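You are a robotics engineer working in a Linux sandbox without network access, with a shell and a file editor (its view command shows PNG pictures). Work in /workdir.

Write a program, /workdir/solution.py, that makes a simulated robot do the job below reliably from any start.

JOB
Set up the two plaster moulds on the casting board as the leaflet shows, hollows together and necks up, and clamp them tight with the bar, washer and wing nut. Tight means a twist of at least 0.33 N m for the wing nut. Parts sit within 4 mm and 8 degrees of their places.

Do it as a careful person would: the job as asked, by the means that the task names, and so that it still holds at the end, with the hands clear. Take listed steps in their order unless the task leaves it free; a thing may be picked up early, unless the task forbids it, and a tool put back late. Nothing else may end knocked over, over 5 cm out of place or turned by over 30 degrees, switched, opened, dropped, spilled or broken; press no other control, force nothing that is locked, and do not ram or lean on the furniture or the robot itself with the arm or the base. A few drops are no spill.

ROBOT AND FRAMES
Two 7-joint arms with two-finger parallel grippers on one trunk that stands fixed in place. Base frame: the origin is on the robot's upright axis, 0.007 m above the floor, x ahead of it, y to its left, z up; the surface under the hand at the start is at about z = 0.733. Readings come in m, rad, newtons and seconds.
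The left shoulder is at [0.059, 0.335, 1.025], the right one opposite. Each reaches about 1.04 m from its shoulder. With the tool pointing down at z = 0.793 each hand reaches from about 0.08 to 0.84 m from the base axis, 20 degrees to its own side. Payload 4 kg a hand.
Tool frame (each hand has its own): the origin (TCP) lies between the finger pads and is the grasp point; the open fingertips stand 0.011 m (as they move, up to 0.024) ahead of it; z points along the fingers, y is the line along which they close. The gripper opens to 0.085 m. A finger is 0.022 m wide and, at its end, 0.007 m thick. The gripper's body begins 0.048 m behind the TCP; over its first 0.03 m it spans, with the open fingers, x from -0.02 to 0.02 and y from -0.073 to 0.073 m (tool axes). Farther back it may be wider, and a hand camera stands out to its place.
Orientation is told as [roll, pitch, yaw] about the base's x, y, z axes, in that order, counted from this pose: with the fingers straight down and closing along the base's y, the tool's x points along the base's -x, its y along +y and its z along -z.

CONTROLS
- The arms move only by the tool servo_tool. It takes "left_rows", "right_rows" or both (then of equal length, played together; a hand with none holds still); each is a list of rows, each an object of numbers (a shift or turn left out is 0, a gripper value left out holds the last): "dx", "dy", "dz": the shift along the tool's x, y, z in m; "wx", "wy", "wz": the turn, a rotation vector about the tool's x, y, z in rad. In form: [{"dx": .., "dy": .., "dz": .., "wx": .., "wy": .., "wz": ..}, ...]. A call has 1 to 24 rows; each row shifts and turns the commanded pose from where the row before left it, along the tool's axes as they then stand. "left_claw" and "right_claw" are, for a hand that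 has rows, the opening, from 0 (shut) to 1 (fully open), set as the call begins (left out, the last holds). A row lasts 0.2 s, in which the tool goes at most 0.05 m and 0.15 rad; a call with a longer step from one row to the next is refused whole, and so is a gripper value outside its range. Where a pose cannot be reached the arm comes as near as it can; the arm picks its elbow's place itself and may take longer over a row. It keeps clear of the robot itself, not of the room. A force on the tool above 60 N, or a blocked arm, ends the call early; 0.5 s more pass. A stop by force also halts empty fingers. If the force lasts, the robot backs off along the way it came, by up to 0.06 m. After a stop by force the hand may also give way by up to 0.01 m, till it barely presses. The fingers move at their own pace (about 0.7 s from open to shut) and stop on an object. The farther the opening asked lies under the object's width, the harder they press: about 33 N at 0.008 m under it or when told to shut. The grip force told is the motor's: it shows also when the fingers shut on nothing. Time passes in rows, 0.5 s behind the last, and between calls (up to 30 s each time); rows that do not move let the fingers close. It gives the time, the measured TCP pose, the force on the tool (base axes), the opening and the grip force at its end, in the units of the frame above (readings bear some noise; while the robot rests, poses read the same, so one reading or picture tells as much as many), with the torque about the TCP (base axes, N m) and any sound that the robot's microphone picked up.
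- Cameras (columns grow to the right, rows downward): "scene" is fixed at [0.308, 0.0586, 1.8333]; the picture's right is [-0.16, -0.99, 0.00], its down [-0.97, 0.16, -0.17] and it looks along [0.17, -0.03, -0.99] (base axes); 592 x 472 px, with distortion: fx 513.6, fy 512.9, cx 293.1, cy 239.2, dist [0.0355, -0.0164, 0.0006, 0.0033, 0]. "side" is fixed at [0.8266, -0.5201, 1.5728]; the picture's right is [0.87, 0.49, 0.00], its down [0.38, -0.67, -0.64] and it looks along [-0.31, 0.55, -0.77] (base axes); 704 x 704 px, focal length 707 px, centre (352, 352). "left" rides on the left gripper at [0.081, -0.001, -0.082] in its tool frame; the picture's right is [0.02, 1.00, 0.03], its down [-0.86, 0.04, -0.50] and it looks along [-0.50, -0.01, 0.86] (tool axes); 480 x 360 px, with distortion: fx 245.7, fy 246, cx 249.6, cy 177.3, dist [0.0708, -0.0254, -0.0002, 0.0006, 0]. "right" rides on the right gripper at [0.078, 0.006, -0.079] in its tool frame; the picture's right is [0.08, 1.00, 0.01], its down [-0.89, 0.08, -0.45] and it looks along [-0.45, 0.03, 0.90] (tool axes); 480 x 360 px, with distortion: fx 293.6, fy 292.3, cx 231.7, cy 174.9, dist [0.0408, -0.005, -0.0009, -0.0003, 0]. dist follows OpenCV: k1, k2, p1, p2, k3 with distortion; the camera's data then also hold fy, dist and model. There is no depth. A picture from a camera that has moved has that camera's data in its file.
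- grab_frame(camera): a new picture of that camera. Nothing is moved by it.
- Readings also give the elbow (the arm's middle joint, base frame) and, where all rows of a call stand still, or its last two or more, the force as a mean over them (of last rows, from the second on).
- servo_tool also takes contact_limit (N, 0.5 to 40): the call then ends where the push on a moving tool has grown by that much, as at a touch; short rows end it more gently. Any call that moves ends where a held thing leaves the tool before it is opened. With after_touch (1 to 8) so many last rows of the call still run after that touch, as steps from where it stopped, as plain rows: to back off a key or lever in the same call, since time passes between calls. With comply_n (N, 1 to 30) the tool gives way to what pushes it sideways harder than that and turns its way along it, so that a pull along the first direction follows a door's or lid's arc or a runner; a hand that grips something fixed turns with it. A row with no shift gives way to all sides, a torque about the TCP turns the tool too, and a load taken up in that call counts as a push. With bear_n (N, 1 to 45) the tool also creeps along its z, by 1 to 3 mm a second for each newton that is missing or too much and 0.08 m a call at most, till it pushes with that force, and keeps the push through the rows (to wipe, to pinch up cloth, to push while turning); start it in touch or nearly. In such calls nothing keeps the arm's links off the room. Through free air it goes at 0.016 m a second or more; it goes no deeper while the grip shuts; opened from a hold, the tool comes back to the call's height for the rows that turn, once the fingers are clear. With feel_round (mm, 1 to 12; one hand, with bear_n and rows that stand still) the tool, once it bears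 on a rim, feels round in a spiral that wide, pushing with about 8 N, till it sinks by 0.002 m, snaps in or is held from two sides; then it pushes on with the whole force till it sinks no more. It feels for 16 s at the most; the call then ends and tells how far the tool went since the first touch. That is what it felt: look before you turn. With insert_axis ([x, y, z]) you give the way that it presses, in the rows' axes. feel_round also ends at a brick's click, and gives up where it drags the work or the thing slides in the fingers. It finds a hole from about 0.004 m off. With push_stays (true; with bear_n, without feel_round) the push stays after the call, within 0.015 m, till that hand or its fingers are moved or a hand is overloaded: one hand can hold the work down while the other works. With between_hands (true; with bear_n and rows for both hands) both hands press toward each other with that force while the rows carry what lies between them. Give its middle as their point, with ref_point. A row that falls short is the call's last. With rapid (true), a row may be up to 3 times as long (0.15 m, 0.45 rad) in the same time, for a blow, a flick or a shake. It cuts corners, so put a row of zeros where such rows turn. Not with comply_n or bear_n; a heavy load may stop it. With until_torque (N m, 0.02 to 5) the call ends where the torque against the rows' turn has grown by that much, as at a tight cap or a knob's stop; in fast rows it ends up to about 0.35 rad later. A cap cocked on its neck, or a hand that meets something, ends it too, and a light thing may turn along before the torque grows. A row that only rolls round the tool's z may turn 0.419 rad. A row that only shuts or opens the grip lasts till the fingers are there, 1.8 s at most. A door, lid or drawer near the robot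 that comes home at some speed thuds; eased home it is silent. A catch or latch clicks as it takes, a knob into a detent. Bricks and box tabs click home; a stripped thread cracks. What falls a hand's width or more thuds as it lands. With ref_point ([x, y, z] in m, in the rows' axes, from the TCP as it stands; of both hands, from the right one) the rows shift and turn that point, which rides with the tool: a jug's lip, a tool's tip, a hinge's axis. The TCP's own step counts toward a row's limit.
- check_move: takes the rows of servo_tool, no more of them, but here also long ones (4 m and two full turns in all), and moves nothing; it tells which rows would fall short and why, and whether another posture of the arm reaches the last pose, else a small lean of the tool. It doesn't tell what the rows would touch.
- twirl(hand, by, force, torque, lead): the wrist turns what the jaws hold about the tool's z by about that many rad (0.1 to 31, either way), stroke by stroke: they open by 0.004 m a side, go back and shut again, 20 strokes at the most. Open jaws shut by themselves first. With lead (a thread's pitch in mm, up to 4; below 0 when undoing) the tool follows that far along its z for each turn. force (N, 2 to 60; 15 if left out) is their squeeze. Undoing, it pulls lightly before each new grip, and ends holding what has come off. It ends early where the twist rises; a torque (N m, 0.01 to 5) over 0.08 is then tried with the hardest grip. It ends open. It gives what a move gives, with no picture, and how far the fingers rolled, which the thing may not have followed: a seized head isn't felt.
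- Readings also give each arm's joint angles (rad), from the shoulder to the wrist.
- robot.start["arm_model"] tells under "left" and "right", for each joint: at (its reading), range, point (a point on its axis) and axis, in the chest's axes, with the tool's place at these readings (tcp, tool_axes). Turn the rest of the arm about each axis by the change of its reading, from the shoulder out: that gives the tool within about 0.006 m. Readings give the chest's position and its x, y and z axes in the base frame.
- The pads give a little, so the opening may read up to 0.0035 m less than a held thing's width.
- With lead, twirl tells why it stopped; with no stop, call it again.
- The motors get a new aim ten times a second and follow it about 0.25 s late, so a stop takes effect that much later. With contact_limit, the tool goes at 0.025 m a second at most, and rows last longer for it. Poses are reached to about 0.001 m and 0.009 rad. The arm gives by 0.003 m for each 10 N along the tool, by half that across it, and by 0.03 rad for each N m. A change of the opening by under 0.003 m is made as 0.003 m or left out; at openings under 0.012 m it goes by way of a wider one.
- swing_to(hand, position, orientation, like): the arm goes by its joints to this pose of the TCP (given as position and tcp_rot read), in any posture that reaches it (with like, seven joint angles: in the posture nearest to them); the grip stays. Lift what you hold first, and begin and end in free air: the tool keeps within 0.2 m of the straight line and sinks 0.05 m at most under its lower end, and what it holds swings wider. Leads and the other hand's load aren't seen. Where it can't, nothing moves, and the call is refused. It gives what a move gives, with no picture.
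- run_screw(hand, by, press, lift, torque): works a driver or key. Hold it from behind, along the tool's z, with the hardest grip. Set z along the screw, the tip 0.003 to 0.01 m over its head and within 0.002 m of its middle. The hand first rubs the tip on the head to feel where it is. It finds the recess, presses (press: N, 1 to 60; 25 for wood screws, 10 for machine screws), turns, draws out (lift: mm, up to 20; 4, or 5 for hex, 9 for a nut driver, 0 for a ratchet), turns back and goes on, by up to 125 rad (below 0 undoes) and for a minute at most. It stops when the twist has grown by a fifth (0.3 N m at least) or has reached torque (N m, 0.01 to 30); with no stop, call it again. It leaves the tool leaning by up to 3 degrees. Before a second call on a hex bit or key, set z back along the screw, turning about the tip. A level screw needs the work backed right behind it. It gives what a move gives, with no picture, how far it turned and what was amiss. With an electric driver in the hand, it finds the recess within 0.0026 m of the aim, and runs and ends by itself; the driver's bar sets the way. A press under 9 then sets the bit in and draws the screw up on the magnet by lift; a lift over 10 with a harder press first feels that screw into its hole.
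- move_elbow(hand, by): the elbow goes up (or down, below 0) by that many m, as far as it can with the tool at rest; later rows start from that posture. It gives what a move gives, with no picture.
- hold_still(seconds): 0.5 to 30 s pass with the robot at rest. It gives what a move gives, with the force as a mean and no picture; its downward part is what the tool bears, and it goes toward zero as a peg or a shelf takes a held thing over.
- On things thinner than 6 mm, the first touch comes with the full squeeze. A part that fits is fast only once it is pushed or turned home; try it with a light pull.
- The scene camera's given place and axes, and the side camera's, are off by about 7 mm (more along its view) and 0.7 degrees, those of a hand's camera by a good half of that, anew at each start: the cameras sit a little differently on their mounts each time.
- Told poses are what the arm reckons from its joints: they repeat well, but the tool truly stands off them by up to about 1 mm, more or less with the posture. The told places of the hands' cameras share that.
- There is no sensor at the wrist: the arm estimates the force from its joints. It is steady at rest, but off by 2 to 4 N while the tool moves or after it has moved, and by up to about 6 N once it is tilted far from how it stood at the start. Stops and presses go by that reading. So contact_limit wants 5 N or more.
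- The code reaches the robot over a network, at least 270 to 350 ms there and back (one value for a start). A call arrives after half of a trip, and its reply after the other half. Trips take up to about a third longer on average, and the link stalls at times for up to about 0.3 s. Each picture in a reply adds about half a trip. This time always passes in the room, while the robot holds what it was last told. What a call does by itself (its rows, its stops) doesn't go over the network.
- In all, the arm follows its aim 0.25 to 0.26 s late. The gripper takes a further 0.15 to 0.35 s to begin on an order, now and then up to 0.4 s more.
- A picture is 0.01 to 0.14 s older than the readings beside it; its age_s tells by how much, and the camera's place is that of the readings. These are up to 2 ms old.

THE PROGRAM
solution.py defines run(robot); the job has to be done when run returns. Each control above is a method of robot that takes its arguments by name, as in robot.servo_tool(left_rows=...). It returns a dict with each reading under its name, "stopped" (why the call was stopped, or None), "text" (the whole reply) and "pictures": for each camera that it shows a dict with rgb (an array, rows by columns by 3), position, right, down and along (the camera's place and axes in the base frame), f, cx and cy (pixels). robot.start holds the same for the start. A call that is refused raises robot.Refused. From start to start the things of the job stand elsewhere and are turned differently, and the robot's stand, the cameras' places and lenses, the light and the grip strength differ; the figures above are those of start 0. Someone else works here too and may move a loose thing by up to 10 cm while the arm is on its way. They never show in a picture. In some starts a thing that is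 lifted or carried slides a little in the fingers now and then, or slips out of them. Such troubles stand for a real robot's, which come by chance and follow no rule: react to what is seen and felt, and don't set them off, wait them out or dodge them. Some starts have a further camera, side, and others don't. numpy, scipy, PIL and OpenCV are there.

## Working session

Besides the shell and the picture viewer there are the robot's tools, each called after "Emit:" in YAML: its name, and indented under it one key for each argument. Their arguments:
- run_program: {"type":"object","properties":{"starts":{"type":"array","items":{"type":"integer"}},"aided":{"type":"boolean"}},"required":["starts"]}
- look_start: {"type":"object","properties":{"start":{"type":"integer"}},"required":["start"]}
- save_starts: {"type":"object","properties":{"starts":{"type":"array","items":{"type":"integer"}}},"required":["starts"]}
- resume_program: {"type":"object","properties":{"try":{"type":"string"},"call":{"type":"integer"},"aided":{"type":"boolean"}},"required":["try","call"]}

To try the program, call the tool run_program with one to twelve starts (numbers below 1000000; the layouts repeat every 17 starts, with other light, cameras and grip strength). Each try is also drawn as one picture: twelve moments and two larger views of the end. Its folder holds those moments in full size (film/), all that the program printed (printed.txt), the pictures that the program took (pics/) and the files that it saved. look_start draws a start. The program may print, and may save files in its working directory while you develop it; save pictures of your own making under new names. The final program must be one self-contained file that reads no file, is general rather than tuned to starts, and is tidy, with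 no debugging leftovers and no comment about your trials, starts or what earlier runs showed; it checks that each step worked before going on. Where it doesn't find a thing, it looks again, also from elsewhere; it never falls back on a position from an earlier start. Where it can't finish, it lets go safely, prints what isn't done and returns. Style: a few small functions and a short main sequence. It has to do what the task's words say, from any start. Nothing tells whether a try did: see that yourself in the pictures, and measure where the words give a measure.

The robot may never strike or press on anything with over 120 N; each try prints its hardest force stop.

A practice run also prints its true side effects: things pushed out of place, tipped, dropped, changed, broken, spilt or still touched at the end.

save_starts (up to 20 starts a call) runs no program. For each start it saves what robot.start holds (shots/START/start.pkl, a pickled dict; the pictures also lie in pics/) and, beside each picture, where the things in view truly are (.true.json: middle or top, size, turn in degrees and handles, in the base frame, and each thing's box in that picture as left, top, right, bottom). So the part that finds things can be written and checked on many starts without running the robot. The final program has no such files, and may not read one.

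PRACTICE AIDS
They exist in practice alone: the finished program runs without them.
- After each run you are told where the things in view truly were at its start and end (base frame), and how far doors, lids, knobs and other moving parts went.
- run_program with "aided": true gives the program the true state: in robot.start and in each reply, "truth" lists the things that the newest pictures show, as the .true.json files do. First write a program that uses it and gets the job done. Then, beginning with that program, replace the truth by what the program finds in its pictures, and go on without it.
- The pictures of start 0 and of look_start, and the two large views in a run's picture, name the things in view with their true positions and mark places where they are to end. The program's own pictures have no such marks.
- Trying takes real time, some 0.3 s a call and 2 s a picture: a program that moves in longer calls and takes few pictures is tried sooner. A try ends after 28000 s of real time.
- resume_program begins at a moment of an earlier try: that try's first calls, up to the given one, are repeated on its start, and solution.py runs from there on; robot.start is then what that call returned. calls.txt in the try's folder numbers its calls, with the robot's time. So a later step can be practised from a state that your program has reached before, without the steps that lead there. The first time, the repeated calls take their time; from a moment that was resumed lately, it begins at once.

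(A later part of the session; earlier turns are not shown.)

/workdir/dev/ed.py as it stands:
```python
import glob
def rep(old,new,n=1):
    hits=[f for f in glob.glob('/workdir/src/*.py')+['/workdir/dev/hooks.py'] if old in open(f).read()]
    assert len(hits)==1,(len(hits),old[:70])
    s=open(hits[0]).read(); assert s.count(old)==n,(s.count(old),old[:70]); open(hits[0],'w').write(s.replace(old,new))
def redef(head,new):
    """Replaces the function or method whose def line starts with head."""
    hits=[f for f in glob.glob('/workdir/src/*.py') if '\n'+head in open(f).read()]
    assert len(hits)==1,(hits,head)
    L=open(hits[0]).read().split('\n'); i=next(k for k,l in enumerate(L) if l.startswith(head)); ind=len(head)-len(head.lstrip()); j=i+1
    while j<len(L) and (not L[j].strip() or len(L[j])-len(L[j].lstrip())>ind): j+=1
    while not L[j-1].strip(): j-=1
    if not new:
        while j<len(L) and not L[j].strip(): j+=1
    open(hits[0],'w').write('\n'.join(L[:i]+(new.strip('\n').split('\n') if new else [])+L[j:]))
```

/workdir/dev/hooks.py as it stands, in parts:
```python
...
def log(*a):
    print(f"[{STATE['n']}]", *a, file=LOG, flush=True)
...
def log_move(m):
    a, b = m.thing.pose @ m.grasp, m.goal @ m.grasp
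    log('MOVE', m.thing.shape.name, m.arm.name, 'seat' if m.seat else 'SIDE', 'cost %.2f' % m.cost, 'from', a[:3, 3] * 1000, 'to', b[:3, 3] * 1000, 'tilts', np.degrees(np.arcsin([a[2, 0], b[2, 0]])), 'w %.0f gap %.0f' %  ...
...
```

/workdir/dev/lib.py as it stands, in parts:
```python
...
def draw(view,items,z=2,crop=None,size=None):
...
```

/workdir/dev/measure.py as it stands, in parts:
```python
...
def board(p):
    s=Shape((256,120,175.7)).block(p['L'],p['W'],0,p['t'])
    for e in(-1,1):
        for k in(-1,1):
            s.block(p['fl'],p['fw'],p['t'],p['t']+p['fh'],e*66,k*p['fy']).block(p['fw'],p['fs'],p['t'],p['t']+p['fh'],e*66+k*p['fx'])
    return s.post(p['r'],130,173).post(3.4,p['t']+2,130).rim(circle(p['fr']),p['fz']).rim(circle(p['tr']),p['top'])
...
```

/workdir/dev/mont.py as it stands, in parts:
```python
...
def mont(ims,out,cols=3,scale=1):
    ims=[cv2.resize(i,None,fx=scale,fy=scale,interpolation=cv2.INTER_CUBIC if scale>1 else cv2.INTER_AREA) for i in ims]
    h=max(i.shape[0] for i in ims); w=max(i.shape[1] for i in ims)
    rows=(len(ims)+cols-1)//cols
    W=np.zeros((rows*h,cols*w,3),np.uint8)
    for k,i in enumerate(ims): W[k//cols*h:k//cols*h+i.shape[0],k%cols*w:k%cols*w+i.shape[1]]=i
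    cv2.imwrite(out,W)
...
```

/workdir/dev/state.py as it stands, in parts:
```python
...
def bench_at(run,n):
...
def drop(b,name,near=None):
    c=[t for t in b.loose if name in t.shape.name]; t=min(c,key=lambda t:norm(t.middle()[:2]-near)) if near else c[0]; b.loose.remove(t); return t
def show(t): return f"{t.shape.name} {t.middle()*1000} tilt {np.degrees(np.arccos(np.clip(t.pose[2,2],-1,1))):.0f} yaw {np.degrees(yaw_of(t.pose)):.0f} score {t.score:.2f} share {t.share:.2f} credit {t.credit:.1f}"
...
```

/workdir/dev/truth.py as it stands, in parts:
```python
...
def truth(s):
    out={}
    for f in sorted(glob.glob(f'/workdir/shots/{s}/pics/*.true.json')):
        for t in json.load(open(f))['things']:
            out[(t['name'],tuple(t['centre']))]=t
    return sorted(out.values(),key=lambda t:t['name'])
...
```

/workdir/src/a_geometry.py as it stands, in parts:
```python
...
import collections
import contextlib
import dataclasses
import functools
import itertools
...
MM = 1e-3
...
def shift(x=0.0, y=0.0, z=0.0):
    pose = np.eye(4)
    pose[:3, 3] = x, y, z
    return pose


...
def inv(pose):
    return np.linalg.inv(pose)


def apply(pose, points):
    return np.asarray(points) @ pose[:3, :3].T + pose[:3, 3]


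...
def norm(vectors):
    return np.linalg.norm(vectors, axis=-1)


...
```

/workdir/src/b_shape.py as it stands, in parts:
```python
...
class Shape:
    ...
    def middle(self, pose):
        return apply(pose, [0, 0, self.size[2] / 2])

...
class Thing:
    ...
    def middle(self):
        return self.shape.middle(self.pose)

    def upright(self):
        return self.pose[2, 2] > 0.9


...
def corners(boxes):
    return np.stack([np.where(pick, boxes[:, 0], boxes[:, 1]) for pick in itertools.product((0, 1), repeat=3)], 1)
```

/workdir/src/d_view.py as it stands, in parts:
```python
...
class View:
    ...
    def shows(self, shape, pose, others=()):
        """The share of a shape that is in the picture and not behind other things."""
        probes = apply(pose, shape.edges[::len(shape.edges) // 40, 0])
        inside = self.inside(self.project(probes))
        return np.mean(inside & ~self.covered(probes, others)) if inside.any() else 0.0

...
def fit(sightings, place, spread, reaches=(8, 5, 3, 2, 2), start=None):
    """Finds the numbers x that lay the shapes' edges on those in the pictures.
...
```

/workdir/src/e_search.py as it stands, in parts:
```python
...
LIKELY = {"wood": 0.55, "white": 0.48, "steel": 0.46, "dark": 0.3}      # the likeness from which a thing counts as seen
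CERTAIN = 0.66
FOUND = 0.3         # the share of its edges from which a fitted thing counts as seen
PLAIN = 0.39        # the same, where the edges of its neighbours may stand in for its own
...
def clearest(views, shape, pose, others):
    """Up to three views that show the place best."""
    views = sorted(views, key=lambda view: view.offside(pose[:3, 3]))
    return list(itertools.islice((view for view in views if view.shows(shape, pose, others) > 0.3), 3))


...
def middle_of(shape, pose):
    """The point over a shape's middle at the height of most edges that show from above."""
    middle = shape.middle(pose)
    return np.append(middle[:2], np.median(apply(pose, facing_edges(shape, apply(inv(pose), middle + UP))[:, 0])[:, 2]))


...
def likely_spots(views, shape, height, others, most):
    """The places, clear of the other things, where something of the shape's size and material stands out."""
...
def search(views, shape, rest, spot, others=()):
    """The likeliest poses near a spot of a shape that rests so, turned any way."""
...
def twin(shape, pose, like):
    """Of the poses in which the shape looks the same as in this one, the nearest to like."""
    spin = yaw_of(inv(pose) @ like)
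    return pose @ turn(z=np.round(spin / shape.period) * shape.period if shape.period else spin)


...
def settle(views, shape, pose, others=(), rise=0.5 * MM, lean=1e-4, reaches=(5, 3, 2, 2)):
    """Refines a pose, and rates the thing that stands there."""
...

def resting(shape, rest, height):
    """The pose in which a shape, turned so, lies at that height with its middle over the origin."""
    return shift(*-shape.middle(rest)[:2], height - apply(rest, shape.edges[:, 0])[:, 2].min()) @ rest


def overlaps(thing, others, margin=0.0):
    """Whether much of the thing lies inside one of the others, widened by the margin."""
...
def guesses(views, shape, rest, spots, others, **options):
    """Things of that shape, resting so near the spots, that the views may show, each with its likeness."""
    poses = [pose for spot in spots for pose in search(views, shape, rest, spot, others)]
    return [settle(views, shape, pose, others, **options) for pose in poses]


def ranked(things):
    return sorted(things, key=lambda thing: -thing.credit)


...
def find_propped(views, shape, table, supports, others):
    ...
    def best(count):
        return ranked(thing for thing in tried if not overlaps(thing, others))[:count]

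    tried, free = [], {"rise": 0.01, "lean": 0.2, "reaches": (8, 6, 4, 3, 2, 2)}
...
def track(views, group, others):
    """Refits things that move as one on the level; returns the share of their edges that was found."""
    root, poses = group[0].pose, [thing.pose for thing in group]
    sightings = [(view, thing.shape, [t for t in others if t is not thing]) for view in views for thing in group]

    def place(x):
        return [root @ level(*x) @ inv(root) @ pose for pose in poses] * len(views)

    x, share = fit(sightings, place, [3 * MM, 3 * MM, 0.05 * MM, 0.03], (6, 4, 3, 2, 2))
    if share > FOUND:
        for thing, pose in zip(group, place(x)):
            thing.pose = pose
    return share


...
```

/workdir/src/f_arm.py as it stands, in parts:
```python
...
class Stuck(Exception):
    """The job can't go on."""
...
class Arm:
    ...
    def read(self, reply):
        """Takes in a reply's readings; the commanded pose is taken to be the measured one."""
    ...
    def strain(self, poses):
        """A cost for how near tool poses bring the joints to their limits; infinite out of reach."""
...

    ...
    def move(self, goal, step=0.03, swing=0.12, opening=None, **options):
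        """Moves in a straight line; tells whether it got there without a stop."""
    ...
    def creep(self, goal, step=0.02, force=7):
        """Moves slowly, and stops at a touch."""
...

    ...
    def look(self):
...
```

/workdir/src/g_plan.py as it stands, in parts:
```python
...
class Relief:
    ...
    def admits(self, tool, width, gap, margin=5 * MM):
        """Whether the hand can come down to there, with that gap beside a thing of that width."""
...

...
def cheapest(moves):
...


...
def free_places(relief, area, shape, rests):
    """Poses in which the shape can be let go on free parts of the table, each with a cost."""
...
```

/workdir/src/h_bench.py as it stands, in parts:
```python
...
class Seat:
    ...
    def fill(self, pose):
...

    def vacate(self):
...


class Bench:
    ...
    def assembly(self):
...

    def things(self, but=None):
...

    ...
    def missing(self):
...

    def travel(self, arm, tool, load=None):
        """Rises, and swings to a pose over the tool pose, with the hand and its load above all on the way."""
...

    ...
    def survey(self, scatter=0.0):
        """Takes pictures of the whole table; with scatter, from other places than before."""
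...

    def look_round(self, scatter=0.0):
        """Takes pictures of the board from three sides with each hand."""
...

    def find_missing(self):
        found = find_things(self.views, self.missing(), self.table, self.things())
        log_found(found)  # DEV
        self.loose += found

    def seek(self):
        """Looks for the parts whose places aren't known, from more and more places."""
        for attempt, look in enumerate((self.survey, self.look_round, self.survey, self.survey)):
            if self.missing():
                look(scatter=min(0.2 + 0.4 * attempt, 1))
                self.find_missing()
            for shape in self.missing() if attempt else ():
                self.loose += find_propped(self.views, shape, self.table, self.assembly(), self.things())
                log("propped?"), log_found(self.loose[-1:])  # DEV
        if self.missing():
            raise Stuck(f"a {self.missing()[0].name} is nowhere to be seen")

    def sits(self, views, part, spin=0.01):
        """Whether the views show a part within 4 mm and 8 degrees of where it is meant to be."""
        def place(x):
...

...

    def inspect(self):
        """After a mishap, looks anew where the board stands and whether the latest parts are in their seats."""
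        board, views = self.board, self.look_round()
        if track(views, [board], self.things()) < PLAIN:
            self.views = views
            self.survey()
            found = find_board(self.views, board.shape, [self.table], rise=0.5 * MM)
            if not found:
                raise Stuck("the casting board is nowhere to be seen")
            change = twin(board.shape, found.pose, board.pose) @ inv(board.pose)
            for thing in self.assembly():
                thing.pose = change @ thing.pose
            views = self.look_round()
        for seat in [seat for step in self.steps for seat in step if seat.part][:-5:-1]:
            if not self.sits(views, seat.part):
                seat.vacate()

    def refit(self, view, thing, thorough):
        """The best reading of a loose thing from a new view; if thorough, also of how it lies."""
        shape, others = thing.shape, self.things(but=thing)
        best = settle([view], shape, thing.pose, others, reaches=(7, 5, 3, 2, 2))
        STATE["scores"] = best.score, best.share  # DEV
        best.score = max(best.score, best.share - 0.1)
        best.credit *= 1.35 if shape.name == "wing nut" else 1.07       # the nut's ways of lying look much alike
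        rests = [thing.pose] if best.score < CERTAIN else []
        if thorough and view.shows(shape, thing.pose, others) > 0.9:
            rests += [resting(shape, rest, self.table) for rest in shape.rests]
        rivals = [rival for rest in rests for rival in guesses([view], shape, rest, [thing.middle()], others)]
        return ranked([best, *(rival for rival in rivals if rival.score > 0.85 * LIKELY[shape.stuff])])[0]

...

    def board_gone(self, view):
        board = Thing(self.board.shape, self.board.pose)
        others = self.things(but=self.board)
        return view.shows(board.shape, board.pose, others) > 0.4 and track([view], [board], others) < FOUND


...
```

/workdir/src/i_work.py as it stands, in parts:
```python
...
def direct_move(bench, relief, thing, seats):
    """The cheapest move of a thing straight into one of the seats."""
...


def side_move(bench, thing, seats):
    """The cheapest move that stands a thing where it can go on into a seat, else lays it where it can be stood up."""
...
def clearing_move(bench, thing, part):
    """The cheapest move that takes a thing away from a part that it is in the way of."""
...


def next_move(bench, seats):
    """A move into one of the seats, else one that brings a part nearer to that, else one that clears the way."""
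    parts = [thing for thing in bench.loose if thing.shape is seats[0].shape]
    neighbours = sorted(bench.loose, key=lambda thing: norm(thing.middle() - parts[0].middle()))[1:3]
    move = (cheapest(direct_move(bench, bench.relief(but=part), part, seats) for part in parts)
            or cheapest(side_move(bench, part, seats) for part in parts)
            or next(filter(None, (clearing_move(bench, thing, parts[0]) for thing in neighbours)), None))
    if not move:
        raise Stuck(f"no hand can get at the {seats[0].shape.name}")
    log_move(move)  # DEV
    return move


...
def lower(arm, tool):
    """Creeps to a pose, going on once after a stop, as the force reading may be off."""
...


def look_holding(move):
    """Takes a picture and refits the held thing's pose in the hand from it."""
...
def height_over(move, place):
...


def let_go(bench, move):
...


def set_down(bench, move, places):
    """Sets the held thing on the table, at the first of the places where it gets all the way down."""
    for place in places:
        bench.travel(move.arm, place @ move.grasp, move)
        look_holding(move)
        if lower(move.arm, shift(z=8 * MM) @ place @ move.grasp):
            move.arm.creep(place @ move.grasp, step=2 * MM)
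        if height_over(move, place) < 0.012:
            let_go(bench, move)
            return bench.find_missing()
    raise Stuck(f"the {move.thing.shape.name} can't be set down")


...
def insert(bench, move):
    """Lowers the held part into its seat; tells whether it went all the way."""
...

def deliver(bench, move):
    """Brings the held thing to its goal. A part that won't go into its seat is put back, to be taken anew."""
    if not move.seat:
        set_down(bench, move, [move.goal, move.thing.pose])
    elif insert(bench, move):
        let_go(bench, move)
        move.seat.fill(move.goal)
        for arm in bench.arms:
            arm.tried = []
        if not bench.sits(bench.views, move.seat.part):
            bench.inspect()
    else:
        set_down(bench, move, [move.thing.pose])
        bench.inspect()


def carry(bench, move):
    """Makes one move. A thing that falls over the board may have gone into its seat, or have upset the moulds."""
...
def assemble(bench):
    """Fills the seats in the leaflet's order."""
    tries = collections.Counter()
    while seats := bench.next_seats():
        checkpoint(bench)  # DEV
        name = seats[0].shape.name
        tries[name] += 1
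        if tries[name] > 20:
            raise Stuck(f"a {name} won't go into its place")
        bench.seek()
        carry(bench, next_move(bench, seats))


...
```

```bash
cd /workdir && export OMP_NUM_THREADS=1 OPENBLAS_NUM_THREADS=1 && python3 - <<'E'
exec(open('dev/ed.py').read())
rep('''    x, share = fit(sightings, place, [3 * MM, 3 * MM, 0.05 * MM, 0.03], (6, 4, 3, 2, 2))
    if share > FOUND:''','''    fits = [fit(sightings, place, [3 * MM, 3 * MM, 0.05 * MM, 0.03], (6, 4, 3, 2, 2), [*start, 0, 0])
            for start in itertools.product((0, -6 * MM, 6 * MM), repeat=2)]
    x, share = max(((x, share - 10 * max(norm(x[:2]) - 2 * MM, 0)) for x, share in fits), key=lambda pair: pair[1])
    if share > FOUND:''')
redef("    def board_gone(",'''    def board_gone(self, view):
        shape, pose, others = self.board.shape, self.board.pose, self.things(but=self.board)
        return view.shows(shape, pose, others) > 0.4 and settle([view], shape, pose, others).share < FOUND
''')
redef("    def inspect(",'''    def relocate_board(self):
        """Looks all over the table for the board with what stands on it."""
        self.survey()
        pose, laden = self.board.pose, copy.copy(self.board.shape)
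        boxes = np.concatenate([apply(inv(pose) @ t.pose, corners(t.shape.boxes)) for t in self.assembly()])
        laden.boxes, laden.period = np.stack([boxes.min(1), boxes.max(1)], 1), 2 * np.pi
        found = find_board(self.views, laden, [self.table], rise=0.5 * MM)
        if not found:
            raise Stuck("the casting board is nowhere to be seen")
        for thing in self.assembly():
            thing.pose = twin(self.board.shape, found.pose, pose) @ inv(pose) @ thing.pose

    def inspect(self):
        """After a mishap, looks anew where the board stands and whether the latest parts are in their seats."""
        views = self.look_round()
        if track(views, self.assembly(), self.things()) < PLAIN or sum(map(self.board_gone, views)) > 1:
            self.views = views
            self.relocate_board()
            views = self.look_round()
            track(views, self.assembly(), self.things())
        for seat in [seat for step in self.steps for seat in step if seat.part][:-5:-1]:
            if not self.sits(views, seat.part):
                seat.vacate()
''')
rep("import contextlib\n","import contextlib\nimport copy\n")
rep('''    def find_missing(self):
''','''    def forget_moved(self):
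        for thing in list(self.loose):
            shape, others = thing.shape, self.things(but=thing)
            views = [view for view in self.views if view.shows(shape, thing.pose, others) > 0.9]
            if views and settle(views, shape, thing.pose, others).score < 0.85 * LIKELY[shape.stuff]:
                log("FORGET", shape.name)  # DEV
                self.loose.remove(thing)

    def find_missing(self):
''')
rep('''                look(scatter=min(0.2 + 0.4 * attempt, 1))
''','''                look(scatter=min(0.2 + 0.4 * attempt, 1))
                self.forget_moved()
''')
rep('''        return ranked(thing for thing in tried if not overlaps(thing, others))[:count]
''','''        above = (thing for thing in tried if apply(thing.pose, shape.edges[:, 0])[:, 2].min() > table - 6 * MM)
        return ranked(thing for thing in above if not overlaps(thing, others))[:count]
''')
redef("def next_move(",'''def next_move(bench, seats):
    """A move into one of the seats, else one that brings a part nearer to that, else one that clears the way."""
    parts = [thing for thing in bench.loose if thing.shape is seats[0].shape]
    distances = {thing: norm(thing.middle() - parts[0].middle()) for thing in bench.loose}
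    neighbours = [thing for thing in sorted(distances, key=distances.get) if 0 < distances[thing] < 0.2]
    return (cheapest(direct_move(bench, bench.relief(but=part), part, seats) for part in parts)
            or cheapest(side_move(bench, part, seats) for part in parts)
            or next(filter(None, (clearing_move(bench, thing, parts[0]) for thing in neighbours)), None))
''')
rep('''        carry(bench, next_move(bench, seats))
''','''        if move := next_move(bench, seats):
            log_move(move)  # DEV
            carry(bench, move)
        else:       # no hand can get at it as things seem to lie, so they are looked for anew
            bench.loose, bench.views = [], []
            tries[name] += 5
''')
rep('''raise Stuck(f"a {name} won't go into its place")''','''raise Stuck(f"a {name} can't be brought into its place")''')
redef("def set_down(",'''def set_down(bench, move, place):
    """Sets the held thing on the table, if it gets all the way down; tells whether it did."""
    bench.travel(move.arm, place @ move.grasp, move)
    look_holding(move)
    if lower(move.arm, shift(z=8 * MM) @ place @ move.grasp):
        move.arm.creep(place @ move.grasp, step=2 * MM)
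    if height_over(move, place) > 0.012:
        return False
    let_go(bench, move)
    bench.find_missing()
    return True


def put_back(bench, move):
    """Sets the held thing down where it lay, or else at a free place."""
    relief, thing = bench.relief(), move.thing
    places = [place for _, place in free_places(relief, bench.area, thing.shape, [thing.pose])
              if move.arm.strain(place @ move.grasp) < 1 and relief.admits(place @ move.grasp, move.width, 6 * MM)]
    if not any(set_down(bench, move, place) for place in [thing.pose, *places[:36:12]]):
        raise Stuck(f"the {thing.shape.name} can't be set down")
''')
redef("def deliver(",'''def deliver(bench, move):
    """Brings the held thing to its goal. If it won't go there, it is put back, to be taken anew."""
    if not (insert(bench, move) if move.seat else set_down(bench, move, move.goal)):
        put_back(bench, move)
        bench.inspect()
        bench.forget_moved()
    elif move.seat:
        let_go(bench, move)
        move.seat.fill(move.goal)
        for arm in bench.arms:
            arm.tried = []
        if not bench.sits(bench.views, move.seat.part):
            bench.inspect()
''')
E
cat > /tmp/t6.py <<'E'
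exec(open('/workdir/dev/state.py').read())
b,V=bench_at('runs/027_start143',395)
seq=iter([[V[n] for n in V if 400<n<=412],[V[n] for n in V if 412<n<430],[V[n] for n in V if 430<n<=442]])
def lr(scatter=0):
    v=next(seq); b.views+=v; return list(v)
b.look_round=b.survey=lr
_t=track
def track(*a):
    s=_t(*a); print('track',s,b.board.pose[:3,3]*1000); return s
_f=find_board
def find_board(*a,**k):
    s=_f(*a,**k); print(show(s)); return s
t=time.time(); b.inspect(); print(time.time()-t)
for t in b.assembly(): print(show(t))
print([b.board_gone(V[n]) for n in V if 395<n<=442])
b,V=bench_at('runs/027_start141',133)
drop(b,'half',(.44,.06)); b.views=[V[n] for n in V if 144<n<=165]; print(len(b.views)); b.forget_moved(); print([s.name for s in b.missing()]); b.find_missing()
for t in b.loose[-2:]: print(show(t))
E
python3 /tmp/t6.py
```

```text
track 0.06102853808990533 [542.43  52.7  738.13]
casting board [575.47  -8.16 822.71] tilt 0 yaw -107 score 0.60 share 0.60 credit 86.2
track 0.5529374764103203 [574.3   -7.55 738.3 ]
9.830997943878174
casting board [574.3   -7.55 822.59] tilt 0 yaw 73 score 0.69 share 0.37 credit 59.1
mould foot [556.39 -68.03 769.8 ] tilt 0 yaw 73 score 0.00 share 0.00 credit 0.0
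mould foot [593.26  53.55 769.77] tilt 0 yaw 73 score 0.00 share 0.00 credit 0.0
mould half [561.77 -50.5  813.91] tilt 0 yaw 73 score 0.00 share 0.00 credit 0.0
mould half [598.67  71.07 813.89] tilt 0 yaw 73 score 0.00 share 0.00 credit 0.0
mould half [551.02 -85.56 813.91] tilt 0 yaw -107 score 0.00 share 0.00 credit 0.0
[np.False_, np.False_, np.False_, np.False_, np.False_, np.False_, np.False_, np.False_, np.False_, np.False_, np.False_, np.False_, np.False_, np.False_, np.False_, np.False_, np.False_, np.False_, np.False_, np.False_, np.False_]
9
['mould half', 'mould half', 'clamp bar']
mould half [603.25  72.82 775.52] tilt 0 yaw -4 score 0.78 share 0.74 credit 186.1
mould half [383.44 -13.75 754.16] tilt 90 yaw -82 score 0.67 share 0.79 credit 146.4
```

```bash
cd /workdir && export OMP_NUM_THREADS=1 OPENBLAS_NUM_THREADS=1 && python3 - <<'E'
exec(open('dev/ed.py').read())
rep("laden.boxes, laden.period = np.stack([boxes.min(1), boxes.max(1)], 1), 2 * np.pi","laden.boxes = np.stack([boxes.min(1), boxes.max(1)], 1)")
rep(" < PLAIN or sum(map(self.board_gone, views)) > 1:"," < PLAIN:")
redef("    def forget_moved(",'''    def forget_moved(self):
        for thing in list(self.loose):
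            others = self.things(but=thing)
            views = [view for view in self.views if view.shows(thing.shape, thing.pose, others) > 0.9]
            if views and found_again(views, thing, others).score < AGAIN * LIKELY[thing.shape.stuff]:
                log("FORGET", thing.shape.name)  # DEV
                self.loose.remove(thing)
''')
rep('''        best = settle([view], shape, thing.pose, others, reaches=(7, 5, 3, 2, 2))
''','''        best = found_again([view], thing, others)
''')
rep('''        best.score = max(best.score, best.share - 0.1)
''','')
rep("0.85 * LIKELY","AGAIN * LIKELY",2)
rep('''def resting(shape, rest, height):''','''def found_again(views, thing, others):
    """Refits a known thing. Its edges alone may vouch for it, as it may stand before any background."""
    again = settle(views, thing.shape, thing.pose, others, reaches=(7, 5, 3, 2, 2))
    return dataclasses.replace(again, score=max(again.score, again.share - 0.1))


def resting(shape, rest, height):''')
rep('''CERTAIN = 0.66
''','''CERTAIN = 0.66      # the likeness that leaves no doubt
AGAIN = 0.85        # how much of the usual likeness will do for a thing that was seen there before
''')
E
cat > /tmp/t7.py <<'E'
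exec(open('/workdir/dev/state.py').read())
import re
b,V=bench_at('runs/027_start143',395); print('gone',b.board_gone(V[398]))
for run in sorted(glob.glob('runs/02[457]_start*')):
    L=open(run+'/log.txt').read()
    ns=[int(n) for n in re.findall(r'\[(\d+)\] DROPPED',L)]
    if not ns: continue
    n=ns[-1]
    try: b,V=bench_at(run,n)
    except Exception as e: print(run,e); continue
    b.views=[V[k] for k in V if n<k<n+26][:9]; b.survey=lambda:0; p=b.board.pose.copy()
    _f=find_board
    def find_board(*a,**k):
        s=_f(*a,**k); print(run,len(b.assembly()),'%.2f %.2f'%(s.score,s.share),(s.pose-p)[:3,3]*1000,end=' '); return s
    b.relocate_board(); find_board=_f
    old=list(b.loose); b.forget_moved(); print([t.shape.name for t in old if t not in b.loose],'gone',sum(map(b.board_gone,b.views)))
E
python3 /tmp/t7.py; python3 dev/digest.py 027_start13 12 | cut -c1-150
```

```text
gone True
runs/024_start17 3 0.63 0.72 [ 0.13  0.   -0.2 ] ['mould half'] gone 0
runs/024_start63 11 0.75 0.75 [-0.41 -0.2   0.13] [] gone 0
runs/024_start80 11 0.77 0.74 [-0.2   0.42  0.  ] [] gone 0
runs/025_start120 3 0.75 0.67 [-0.29  0.39 -0.21] ['mould half'] gone 0
runs/025_start127 11 0.70 0.64 [ 0.01 -0.01 -0.24] ['wing nut'] gone 0
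027_start131 moves 12 [413] END cpu 65 strokes 15 [0.04, 0.01, 0.94] sounds [] short 0
027_start133 moves 18 [550] END cpu 114 strokes 11 [0.03, 0.05, 0.66] sounds [('198', "heard: thud', 'stopped in row 7 (right hand):")] short 0
  [44]    track 0.79 err [ 0.4  2.1 -0.6] yaw -0.1 tilt 0.0/0
  [88]    track 0.78 err [-0.2  2.  -0.9] yaw 0.2 tilt 0.0/0
  [91]    track 0.75 err [-0.2  2.  -0.9] yaw 0.2 tilt 0.0/0
  [136]    held mould half share 0.39 [ 0.3  0.   0.6 -0.1 -2.   0.1]
  [156]    track 0.77 err [-0.5  2.  -0.9] yaw 0.7 tilt 0.0/0
  [178]    held mould collar share 0.71 [-0.5 -0.2  6.  -0.5 -5.8  0.5]
  [178]    track 0.63 err [-0.4  2.1 -0.9] yaw 0.6 tilt 0.0/0
  [181]    track 0.62 err [-0.4  2.1 -0.9] yaw 0.5 tilt 0.0/0
  [198] DROPPED
  [220]   found mould collar [ 434.8 -440.3  762.6] 0.84/0.80 err [-0.2  0.7  0.6] yaw -0.3 tilt 0.0/0
  not picked: [186] MOVE mould collar right seat cost 0.00 from [ 435.1 -425.1  767.8] to [613.4  -7.4 885.8] tilts [0. 0.] w 57 gap 9 cpu 
  [230] DROPPED
  ... 8 more
027_start134 moves 14 [458] END cpu 103 strokes 12 [0.04, 0.05, 0.77] sounds [] short 0
  [108] DROPPED
  [130]   found mould half [520.5 -28.2 762.7] 0.79/0.73 err [-0.5 -0.2 -0.3] yaw 0.2 tilt 90.0/90
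  not picked: [97] MOVE mould half left seat cost 0.00 from [514.3 -25.7 809.6] to [329.7 137.3 845.4] tilts [ 0. -0.] w 54 gap 9 cpu 40
  [171] MOVE mould half left SIDE cost 1.66 from [494.  -35.9 773.9] to [563.2  73.9 805.9] tilts [ 30. -60.] w 38 gap 9 cpu 68
  [211]   found mould half [557.9  64.2 778.5] 0.86/0.86 err [-0.1  0.2  0.5] yaw -0.1 tilt 0.0/0
027_start135 moves 20 [663] END cpu 326 strokes 15 [0.03, 0.13, 0.84] sounds [('334', "heard: thud, thud', 'stopped (left hand): the"), ('368', "heard
  [35]   found washer [294.1 383.5 748.2] 0.55/0.59 err [-318.9  615.5   11.2] yaw 0.0 tilt 90.0/0
  [70]    held mould foot share 0.78 [-0.5 -0.2  7.4 -0.4 -8.6  1.6]
  [137]    held mould half share 0.83 [ 0.  -0.3  6.  -0.7 16.1 -1.3]
  [161]    held mould half share 0.44 [ 0.  -0.4  7.7 -0.7 11.9 -2. ]
  [169]    other washer 0.01 (0.01 0.05) moved 3.2 err [-316.9  617.9   11.2] yaw -0.0 tilt 90.0/0
  [201] propped?
  [201]   found washer [ 614.  -231.1  737.8] 0.55/0.53 err [1.  0.9 0.8] yaw -0.0 tilt 4.3/0
  not picked: [166] MOVE mould collar left seat cost 0.00 from [456.8 298.2 756.3] to [536.2  23.3 873.6] tilts [-0.  0.] w 56 gap 9 cpu 50
  [211] DROPPED
  [233]   found mould collar [459.8 292.8 750.8] 0.89/0.84 err [ 0.8 -0.2 -0.2] yaw -0.5 tilt 0.0/0
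  not picked: [201] MOVE mould collar left seat cost 0.00 from [457.  298.6 756.6] to [536.2  23.3 873.6] tilts [ 0. -0.] w 56 gap 9 cpu 81
  [249]    held mould collar share 0.70 [ 0.1 -0.1  5.   0.7  3.3 -2.3]
  ... 15 more
027_start136 moves 12 [410] END cpu 66 strokes 15 [0.03, 0.03, 0.63] sounds [] short 0
027_start137 moves 18 [491] END cpu 78 strokes 12 [-0.01, 0.55, 0.75] sounds [] short 0
  not picked: [237] MOVE clamp bar left seat cost 0.00 from [429.6  83.3 774.2] to [555.9  94.3 902. ] tilts [-0. -0.] w 39 gap 9 cpu 58
  [249]    review clamp bar 0.96 (0.00 0.08) moved 54.2 err [ 0.  -0.5 -0.3] yaw -0.2 tilt 0.0/0
  not picked: [245] MOVE clamp bar left seat cost 0.00 from [429.8  83.  774.1] to [555.9  94.3 902. ] tilts [-0.  0.] w 39 gap 9 cpu 59
  [308]    held wing nut share 0.63 [-2.7 -0.2  1.2  1.1 -1.8 -0.4]
  [317]    review wing nut 0.80 (0.69 0.63) moved 6.7 err [0.1 0.7 0.2] yaw -0.0 tilt 98.5/115
  not picked: [313] MOVE wing nut right SIDE cost 0.12 from [ 565.  -142.9  772.4] to [ 553.1 -142.8  772.4] tilts [ 0. -0.] w 42 gap 9 cpu
  [327]    review wing nut 0.78 (0.77 0.52) moved 7.1 err [-0.4  0.4 -0.3] yaw 0.4 tilt 115.0/115
  not picked: [321] MOVE wing nut right SIDE cost 1.18 from [ 568.8 -141.2  775.2] to [719.2 150.  774.2] tilts [-23.5  55. ] w 42 gap 9 cp
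  [343] REFUSED swing_to it found no way there; nothing moved
027_start138 moves 17 [563] END cpu 119 strokes 14 [0.02, 0.26, 0.84] sounds [('157', "heard: thud', 'stopped in row 4 (left hand): ")] short 0
  [62] propped?
  [62]   found washer [673.5  12.  749. ] 0.67/0.60 err [-0.5  0.   7. ] yaw 0.0 tilt 4.1/0
  [68]    review mould foot 0.04 (0.04 0.12) moved 0.4 err [16.7 50.2 -0.9] yaw -1.9 tilt 0.0/0
  [88]   found mould foot [358.  189.4 749.1] 0.88/0.87 err [-1.   0.4 -0.9] yaw -0.4 tilt 0.0/0
  not picked: [62] MOVE mould foot left seat cost 0.05 from [375.5 244.7 767.2] to [572.9  94.3 786. ] tilts [-0. -0.] w 51 gap 9 cpu 52
  [97] DROPPED
  [120]   found mould foot [ 533.6 -208.1  748.8] 0.82/0.66 err [-0.4 -1.1 -1.2] yaw 0.1 tilt 0.0/0
  not picked: [88] MOVE mould foot right seat cost 0.05 from [ 529.5 -206.9  767.8] to [572.9  94.3 786. ] tilts [-0. -0.] w 51 gap 9 cpu 6
  [157] DROPPED
  [235]    held mould half share 0.35 [-0.1 -0.2 -0.6 -1.3  0.4 -0.4]
  [273] DROPPED
  [296]   found mould collar [477.4 249.5 753.3] 0.84/0.76 err [-0.6  0.5 -0.7] yaw -0.1 tilt 0.0/0
  ... 5 more
027_start139 moves 14 [452] END cpu 90 strokes 13 [0.1, 0.45, 0.89] sounds [] short 0
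  [111]    held mould half share 0.78 [ 0.4  0.1  5.  -0.3  7.6  1.1]
  [131] DROPPED
  [154]   found mould half [ 613.9 -270.   755.3] 0.82/0.84 err [-0.1  0.   0.3] yaw 81.1 tilt 90.0/90
  not picked: [119] MOVE mould half right seat cost 0.00 from [ 639.4 -186.5  809.3] to [ 527.8 -162.3  844.7] tilts [-0.  0.] w 53 gap 9 c
  [169]    held mould half share 0.41 [-0.9  0.4  6.6  1.5 14.   0.7]
  [174] MOVE mould half right SIDE cost 1.15 from [ 601.9 -295.6  762.9] to [506.5 197.7 806.4] tilts [ 45. -45.] w 53 gap 9 cpu 69
  [193]   found mould half [512.8 198.1 777.9] 0.91/0.87 err [-0.2  0.1 -0.1] yaw 0.1 tilt 0.0/0
  [208]    held mould half share 0.60 [ -0.2   0.    6.6   0.  -17.8  -0. ]
  [211]    held mould half share 0.51 [ -0.6  -0.3   4.9   1.4 -13.3  -1.1]
  [229]    held mould collar share 0.66 [  0.2   0.1  10.8   1.2 -24.   -0.5]
  [295] REFUSED swing_to it found no way there; nothing moved
  [321]    held wing nut share 0.57 [-2.1  0.2  2.9 -1.1  2.5  0.6]Traceback (most recent call last):
  File "/tmp/t7.py", line 15, in <module>
    b.relocate_board(); find_board=_f
    ~~~~~~~~~~~~~~~~^^
  File "<string>", line 1172, in relocate_board
  File "/tmp/t7.py", line 14, in find_board
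    s=_f(*a,**k); print(run,len(b.assembly()),'%.2f %.2f'%(s.score,s.share),(s.pose-p)[:3,3]*1000,end=' '); return s
                                                           ^^^^^^^
AttributeError: 'NoneType' object has no attribute 'score'
```

```bash
cd /workdir && export OMP_NUM_THREADS=1 OPENBLAS_NUM_THREADS=1 && cat > /tmp/t8.py <<'E'
exec(open('/workdir/dev/state.py').read())
import re
runs=sorted(glob.glob('runs/02[457]_start*'))
for run in runs[int(sys.argv[1])::2]:
    L=open(run+'/log.txt').read()
    n=int(re.search(r'\[(\d+)\] calibrated',L).group(1))
    first=int(sorted(glob.glob(run+'/cp*'))[0][-7:-4])
    b,V=bench_at(run,first)
    w=drop(b,'washer'); s=w.shape; views=[V[k] for k in V if k<=n]
    st=int(run.split('start')[1])%17
    true=np.array([t for t in truth(st) if 'washer' in t['name']][0]['centre'])
    tried=[]
    for rest in (resting(s,r,b.table) for r in s.rests):
        tried+=guesses(views,s,rest,likely_spots(views,s,middle_of(s,rest)[2],b.things(),8),b.things())
    T=[t for t in ranked(tried) if norm(t.middle()[:2]-true[:2])<.008 and t.upright()]; F=[t for t in ranked(tried) if norm(t.middle()[:2]-true[:2])>.02]
    f=lambda t:'%.2f/%.2f/%.0f%s'%(t.score,t.share,t.credit,'' if t.upright() else 'E')
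    print(run[5:],'T',*map(f,T[:1]),'F',*map(f,F[:2]),F[0].middle()[:2]*1000 if F else '',flush=True)
E
cat dev/truth.py | head -20; (python3 /tmp/t8.py 0 > /tmp/a0.txt 2>&1 & python3 /tmp/t8.py 1 > /tmp/a1.txt 2>&1; wait); cat /tmp/a0.txt /tmp/a1.txt | sort
```

```text
import json,glob,sys
def truth(s):
    out={}
    for f in sorted(glob.glob(f'/workdir/shots/{s}/pics/*.true.json')):
        for t in json.load(open(f))['things']:
            out[(t['name'],tuple(t['centre']))]=t
    return sorted(out.values(),key=lambda t:t['name'])
if __name__=='__main__':
    for s in sys.argv[1:]:
        print('start',s)
        for t in truth(s): print('  ',t['name'],t['centre'],t['size'],t['yaw'],t['tilt'],t['foot_top_z'],{k:v for k,v in t.items() if k not in('name','centre','size','yaw','tilt','foot_top_z','box')} or '')
024_start114 T 0.64/0.57/24 F 0.50/0.42/9E 0.38/0.36/6 [ 244.95 -463.63]
024_start17 T 0.78/0.75/52 F 0.51/0.39/7E 0.38/0.38/6E [562.13 363.07]
024_start34 T 0.59/0.60/24 F 0.35/0.46/7E 0.20/0.46/4E [ 241.19 -315.06]
024_start51 T 0.60/0.60/25 F 0.31/0.43/5E 0.31/0.40/5E [238.5  315.94]
024_start63 T 0.62/0.65/31 F 0.70/0.59/19E 0.64/0.53/15E [262.69 342.26]
024_start68 T 0.62/0.69/33 F 0.49/0.43/8E 0.28/0.43/5 [ 236.47 -317.26]
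024_start80 T 0.66/0.68/35 F 0.33/0.42/6E 0.23/0.30/2E [ 645.38 -179.03]
024_start97 T 0.56/0.59/23 F 0.44/0.43/8E 0.43/0.40/6E [ 671.43 -173.34]
025_start120 T 0.54/0.55/19 F 0.51/0.84/32E 0.66/0.52/15E [366.86 244.07]
025_start121 T 0.56/0.48/16 F 0.36/0.32/4 0.38/0.34/4E [715.12  45.24]
025_start122 T 0.63/0.62/28 F 0.53/0.69/23E 0.35/0.70/16E [583.61 157.54]
025_start123 T 0.66/0.65/33 F 0.45/0.34/5E 0.30/0.37/3E [281.87 464.97]
025_start124 T 0.63/0.60/27 F 0.20/0.33/2E 0.24/0.26/2E [693.  46.]
025_start125 T 0.51/0.52/16 F 0.34/0.40/6 0.47/0.37/6E [713.78 -33.2 ]
025_start126 T 0.59/0.60/24 F 0.19/0.39/3E 0.30/0.27/2E [ 736.26 -125.56]
025_start127 T 0.60/0.54/20 F 0.34/0.41/7 0.42/0.36/5E [ 519.18 -245.39]
025_start128 T 0.59/0.57/23 F 0.27/0.36/4E 0.21/0.38/3 [ 732.18 -183.85]
025_start129 T 0.61/0.63/27 F 0.31/0.22/2 0.29/0.25/2E [590.64 260.62]
025_start130 T 0.57/0.62/26 F 0.27/0.46/5E 0.27/0.45/5E [ 694.55 -192.07]
025_start132 T 0.74/0.69/42 F 0.41/0.43/8E 0.42/0.42/7E [ 324.77 -419.77]
027_start131 T 0.61/0.58/24 F 0.23/0.50/4E 0.32/0.37/4E [252.13 343.86]
027_start133 T 0.67/0.64/33 F 0.67/0.57/18E 0.63/0.59/18E [239.21 324.06]
027_start134 T 0.68/0.71/38 F 0.32/0.53/9E 0.32/0.29/3E [ 700.61 -290.36]
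027_start135 T 0.50/0.45/12 F 0.55/0.59/17E 0.60/0.51/15E [294.12 383.47]
027_start136 T 0.55/0.57/20 F 0.39/0.38/5E 0.24/0.31/2E [560.75 361.4 ]
027_start137 T 0.63/0.64/29 F 0.55/0.48/12E 0.45/0.49/10E [330.92 417.92]
027_start138 T 0.71/0.51/22 F 0.40/0.45/7E 0.22/0.38/4 [247.9  305.95]
027_start139 T 0.53/0.56/18 F 0.35/0.38/5E 0.38/0.37/5E [ 292.09 -466.09]
027_start140 T 0.67/0.62/31 F 0.72/0.69/28E 0.69/0.58/18E [ 246.62 -329.42]
027_start141 T 0.66/0.69/37 F 0.22/0.31/2E 0.23/0.25/1E [216.4  412.97]
027_start142 T 0.66/0.67/35 F 0.47/0.44/10E 0.43/0.48/8E [ 563.93 -429.1 ]
027_start143 T 0.56/0.45/13 F 0.30/0.31/3E 0.32/0.27/2E [332.64 425.17]
```

```bash
cd /workdir && grep -h "found washer.*tilt 90" runs/0*/log.txt | cut -c1-120; echo; grep -h "review washer" runs/02*/log.txt | awk '{print $4}' | sort -n | head -12 | tr '\n' ' '; echo; for s in "mould foot" "mould half" "mould collar" "clamp bar" "wing nut"; do echo $s; grep -h "found $s" runs/02[2-7]*/log.txt | grep -o " 0\.[0-9]*/0\.[0-9]* err [^y]*" | awk -F/ '{print $2, $1}' | sort -n | uniq | head -5; done; python3 dev/digest.py 027_start135 40 | tail -16 | cut -c1-150;  python3 dev/digest.py 027_start138 40 | tail -5 | cut -c1-150
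```

```text
[20]   found washer [430.1 141.  761.2] 0.68/0.73 err [-0.9  0.   0.2] yaw -0.0 tilt 90.0/90
[297]   found washer [419.3 169.7 762.3] 0.80/0.84 err [ 0.3 -0.3  1.3] yaw -0.0 tilt 90.0/90
[35]   found washer [294.1 383.5 748.2] 0.55/0.59 err [-318.9  615.5   11.2] yaw 0.0 tilt 90.0/0

0.44 0.45 0.46 0.48 0.48 0.51 0.51 0.51 0.52 0.53 0.53 0.53 
mould foot
0.53 err [-0.7  0.4 -0.5]   0.50
0.66 err [ 0.1 -0.8 -0.6]   0.84
0.66 err [-0.4 -1.1 -1.2]   0.82
0.66 err [-0.5  0.3  0.2]   0.75
0.71 err [ 0.   0.1 -0.6]   0.85
mould half
0.54 err [100.9  10.  -15.6]   0.52
0.61 err [ 0.3 -1.  -0.7]   0.68
0.62 err [-1.1 -0.1  0.1]   0.77
0.62 err [-178.6   25.4  -28.7]   0.52
0.63 err [ 0.4  0.9 -0.2]   0.75
mould collar
0.58 err [-0.9 -0.4 -0.1]   0.80
0.60 err [ 0.1 -0.3 -0.7]   0.75
0.60 err [-0.7  0.1  0.1]   0.77
0.61 err [-0.4 -0.1  0.8]   0.85
0.62 err [0.2 0.4 0.1]   0.75
clamp bar
0.65 err [-1.9 -0.  -0.1]   0.94
0.74 err [-0.6 -0.2 -0.1]   0.79
0.75 err [ 0.1 -0.1  0.7]   0.91
0.75 err [ 0.9 -0.3  0.5]   0.81
0.75 err [-0.2 -0.1 -0.7]   0.94
wing nut
0.49 err [ 0.2 -0.5 -1.1]   0.59
0.50 err [-2.2  3.6  6.5]   0.48
0.52 err [ 0.7 -0.7 -0.9]   0.65
0.52 err [ 0.8 -0.6 -0.8]   0.65
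0.53 err [ 0.4 -0.2  0.2]   0.75
  [249]    held mould collar share 0.70 [ 0.1 -0.1  5.   0.7  3.3 -2.3]
  [334] DROPPED
  not picked: [320] MOVE wing nut left SIDE cost 0.15 from [ 331.7 -260.4  756.2] to [ 464.7 -165.   756.8] tilts [ 0. -0.] w 47 gap 9 cpu 
  [368] DROPPED
  not picked: [355] MOVE wing nut right SIDE cost 1.06 from [ 431.1 -137.8  757.7] to [ 519.1 -214.7  762.2] tilts [ 43.5 -35. ] w 47 gap 9
  [443] REFUSED swing_to it found no way there; nothing moved
  [447] DROPPED
  [482] propped?
  [499] propped?
  [501]    review wing nut 0.76 (0.64 0.55) moved 9.4 err [0.6 0.4 1.6] yaw -0.4 tilt 98.5/115
  not picked: [499] MOVE wing nut right SIDE cost 0.27 from [ 587.  -300.1  756.9] to [ 535.9 -198.2  758.8] tilts [ 0.8 -0. ] w 47 gap 9 c
  [504]    review wing nut 0.82 (0.69 0.59) moved 8.1 err [ 0.5 -0.7  0.9] yaw -0.9 tilt 115.0/115
  not picked: [501] MOVE wing nut right SIDE cost 1.05 from [ 586.9 -299.6  758.4] to [ 520.6 -217.3  760.8] tilts [ 38.5 -40. ] w 47 gap 9
  [510]    review wing nut 0.44 (0.21 0.54) moved 2.1 err [0.4 1.  0.5] yaw -2.9 tilt 115.0/115
  [517] REFUSED swing_to it found no way there; nothing moved
  [539]    held wing nut share 0.60 [-1.7  0.1 -3.2 -0.7  4.4 -0.2]
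  not picked: [262] MOVE mould collar left seat cost 0.00 from [475.1 254.  761.8] to [572.1 -35.2 866.6] tilts [0. 0.] w 51 gap 9 cpu 94
  [312]    held mould collar share 0.78 [ -0.3  -0.2   5.8   0.3 -12.4   0.1]
  [356]    held clamp bar share 0.83 [-0.3 -0.4  4.1  0.9 -2.  -3.5]
  [367]    review washer 0.64 (0.56 0.37) moved 9.1 err [-0.2  0.7 -0.9] yaw 0.0 tilt 0.0/0
  not picked: [361] MOVE washer left seat cost 0.02 from [673.1  13.5 770.3] to [572.8  27.6 904.8] tilts [ 3.1 -0. ] w 26 gap 9 cpu 108
```

```bash
cd /workdir && export OMP_NUM_THREADS=1 OPENBLAS_NUM_THREADS=1 && cat > /tmp/t9.py <<'E'
exec(open('/workdir/dev/state.py').read())
import re
ims=[]
for run in sorted(glob.glob('runs/02[57]_start*')):
    L=open(run+'/log.txt').read()
    n=int(re.search(r'\[(\d+)\] calibrated',L).group(1))
    first=int(sorted(glob.glob(run+'/cp*'))[0][-7:-4])
    b,V=bench_at(run,first); views=[V[k] for k in V if k<=n]
    print(run[-3:],[(t.shape.name[-4:],*np.round(t.middle()[:2],2).tolist()) for t in b.loose if len(clearest(views[:8],t.shape,t.pose,b.things(but=t)))<2],end='; ')
    if run[-3:] in('133','135','140','137'):
        w=drop(b,'washer'); s=w.shape; rest=resting(s,s.rests[1],b.table)
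        t=ranked(guesses(views,s,rest,likely_spots(views,s,middle_of(s,rest)[2],b.things(),8),b.things()))[0]
        c=clearest(views,s,t.pose,b.things()); print('F',len(c))
        ims.append(draw(c[0],[(s,t.pose)],z=1))
mont(ims,'/tmp/m.png',2)
E
python3 /tmp/t9.py
```

```text
120 []; 121 []; 122 []; 123 []; 124 []; 125 []; 126 []; 127 []; 128 []; 129 []; 130 []; 132 []; 131 []; 133 []; F 1
134 []; 135 [('sher', 0.29, 0.38)]; F 1
136 []; 137 []; F 2
138 []; 139 []; 140 []; F 1
141 []; 142 []; 143 []; 
```

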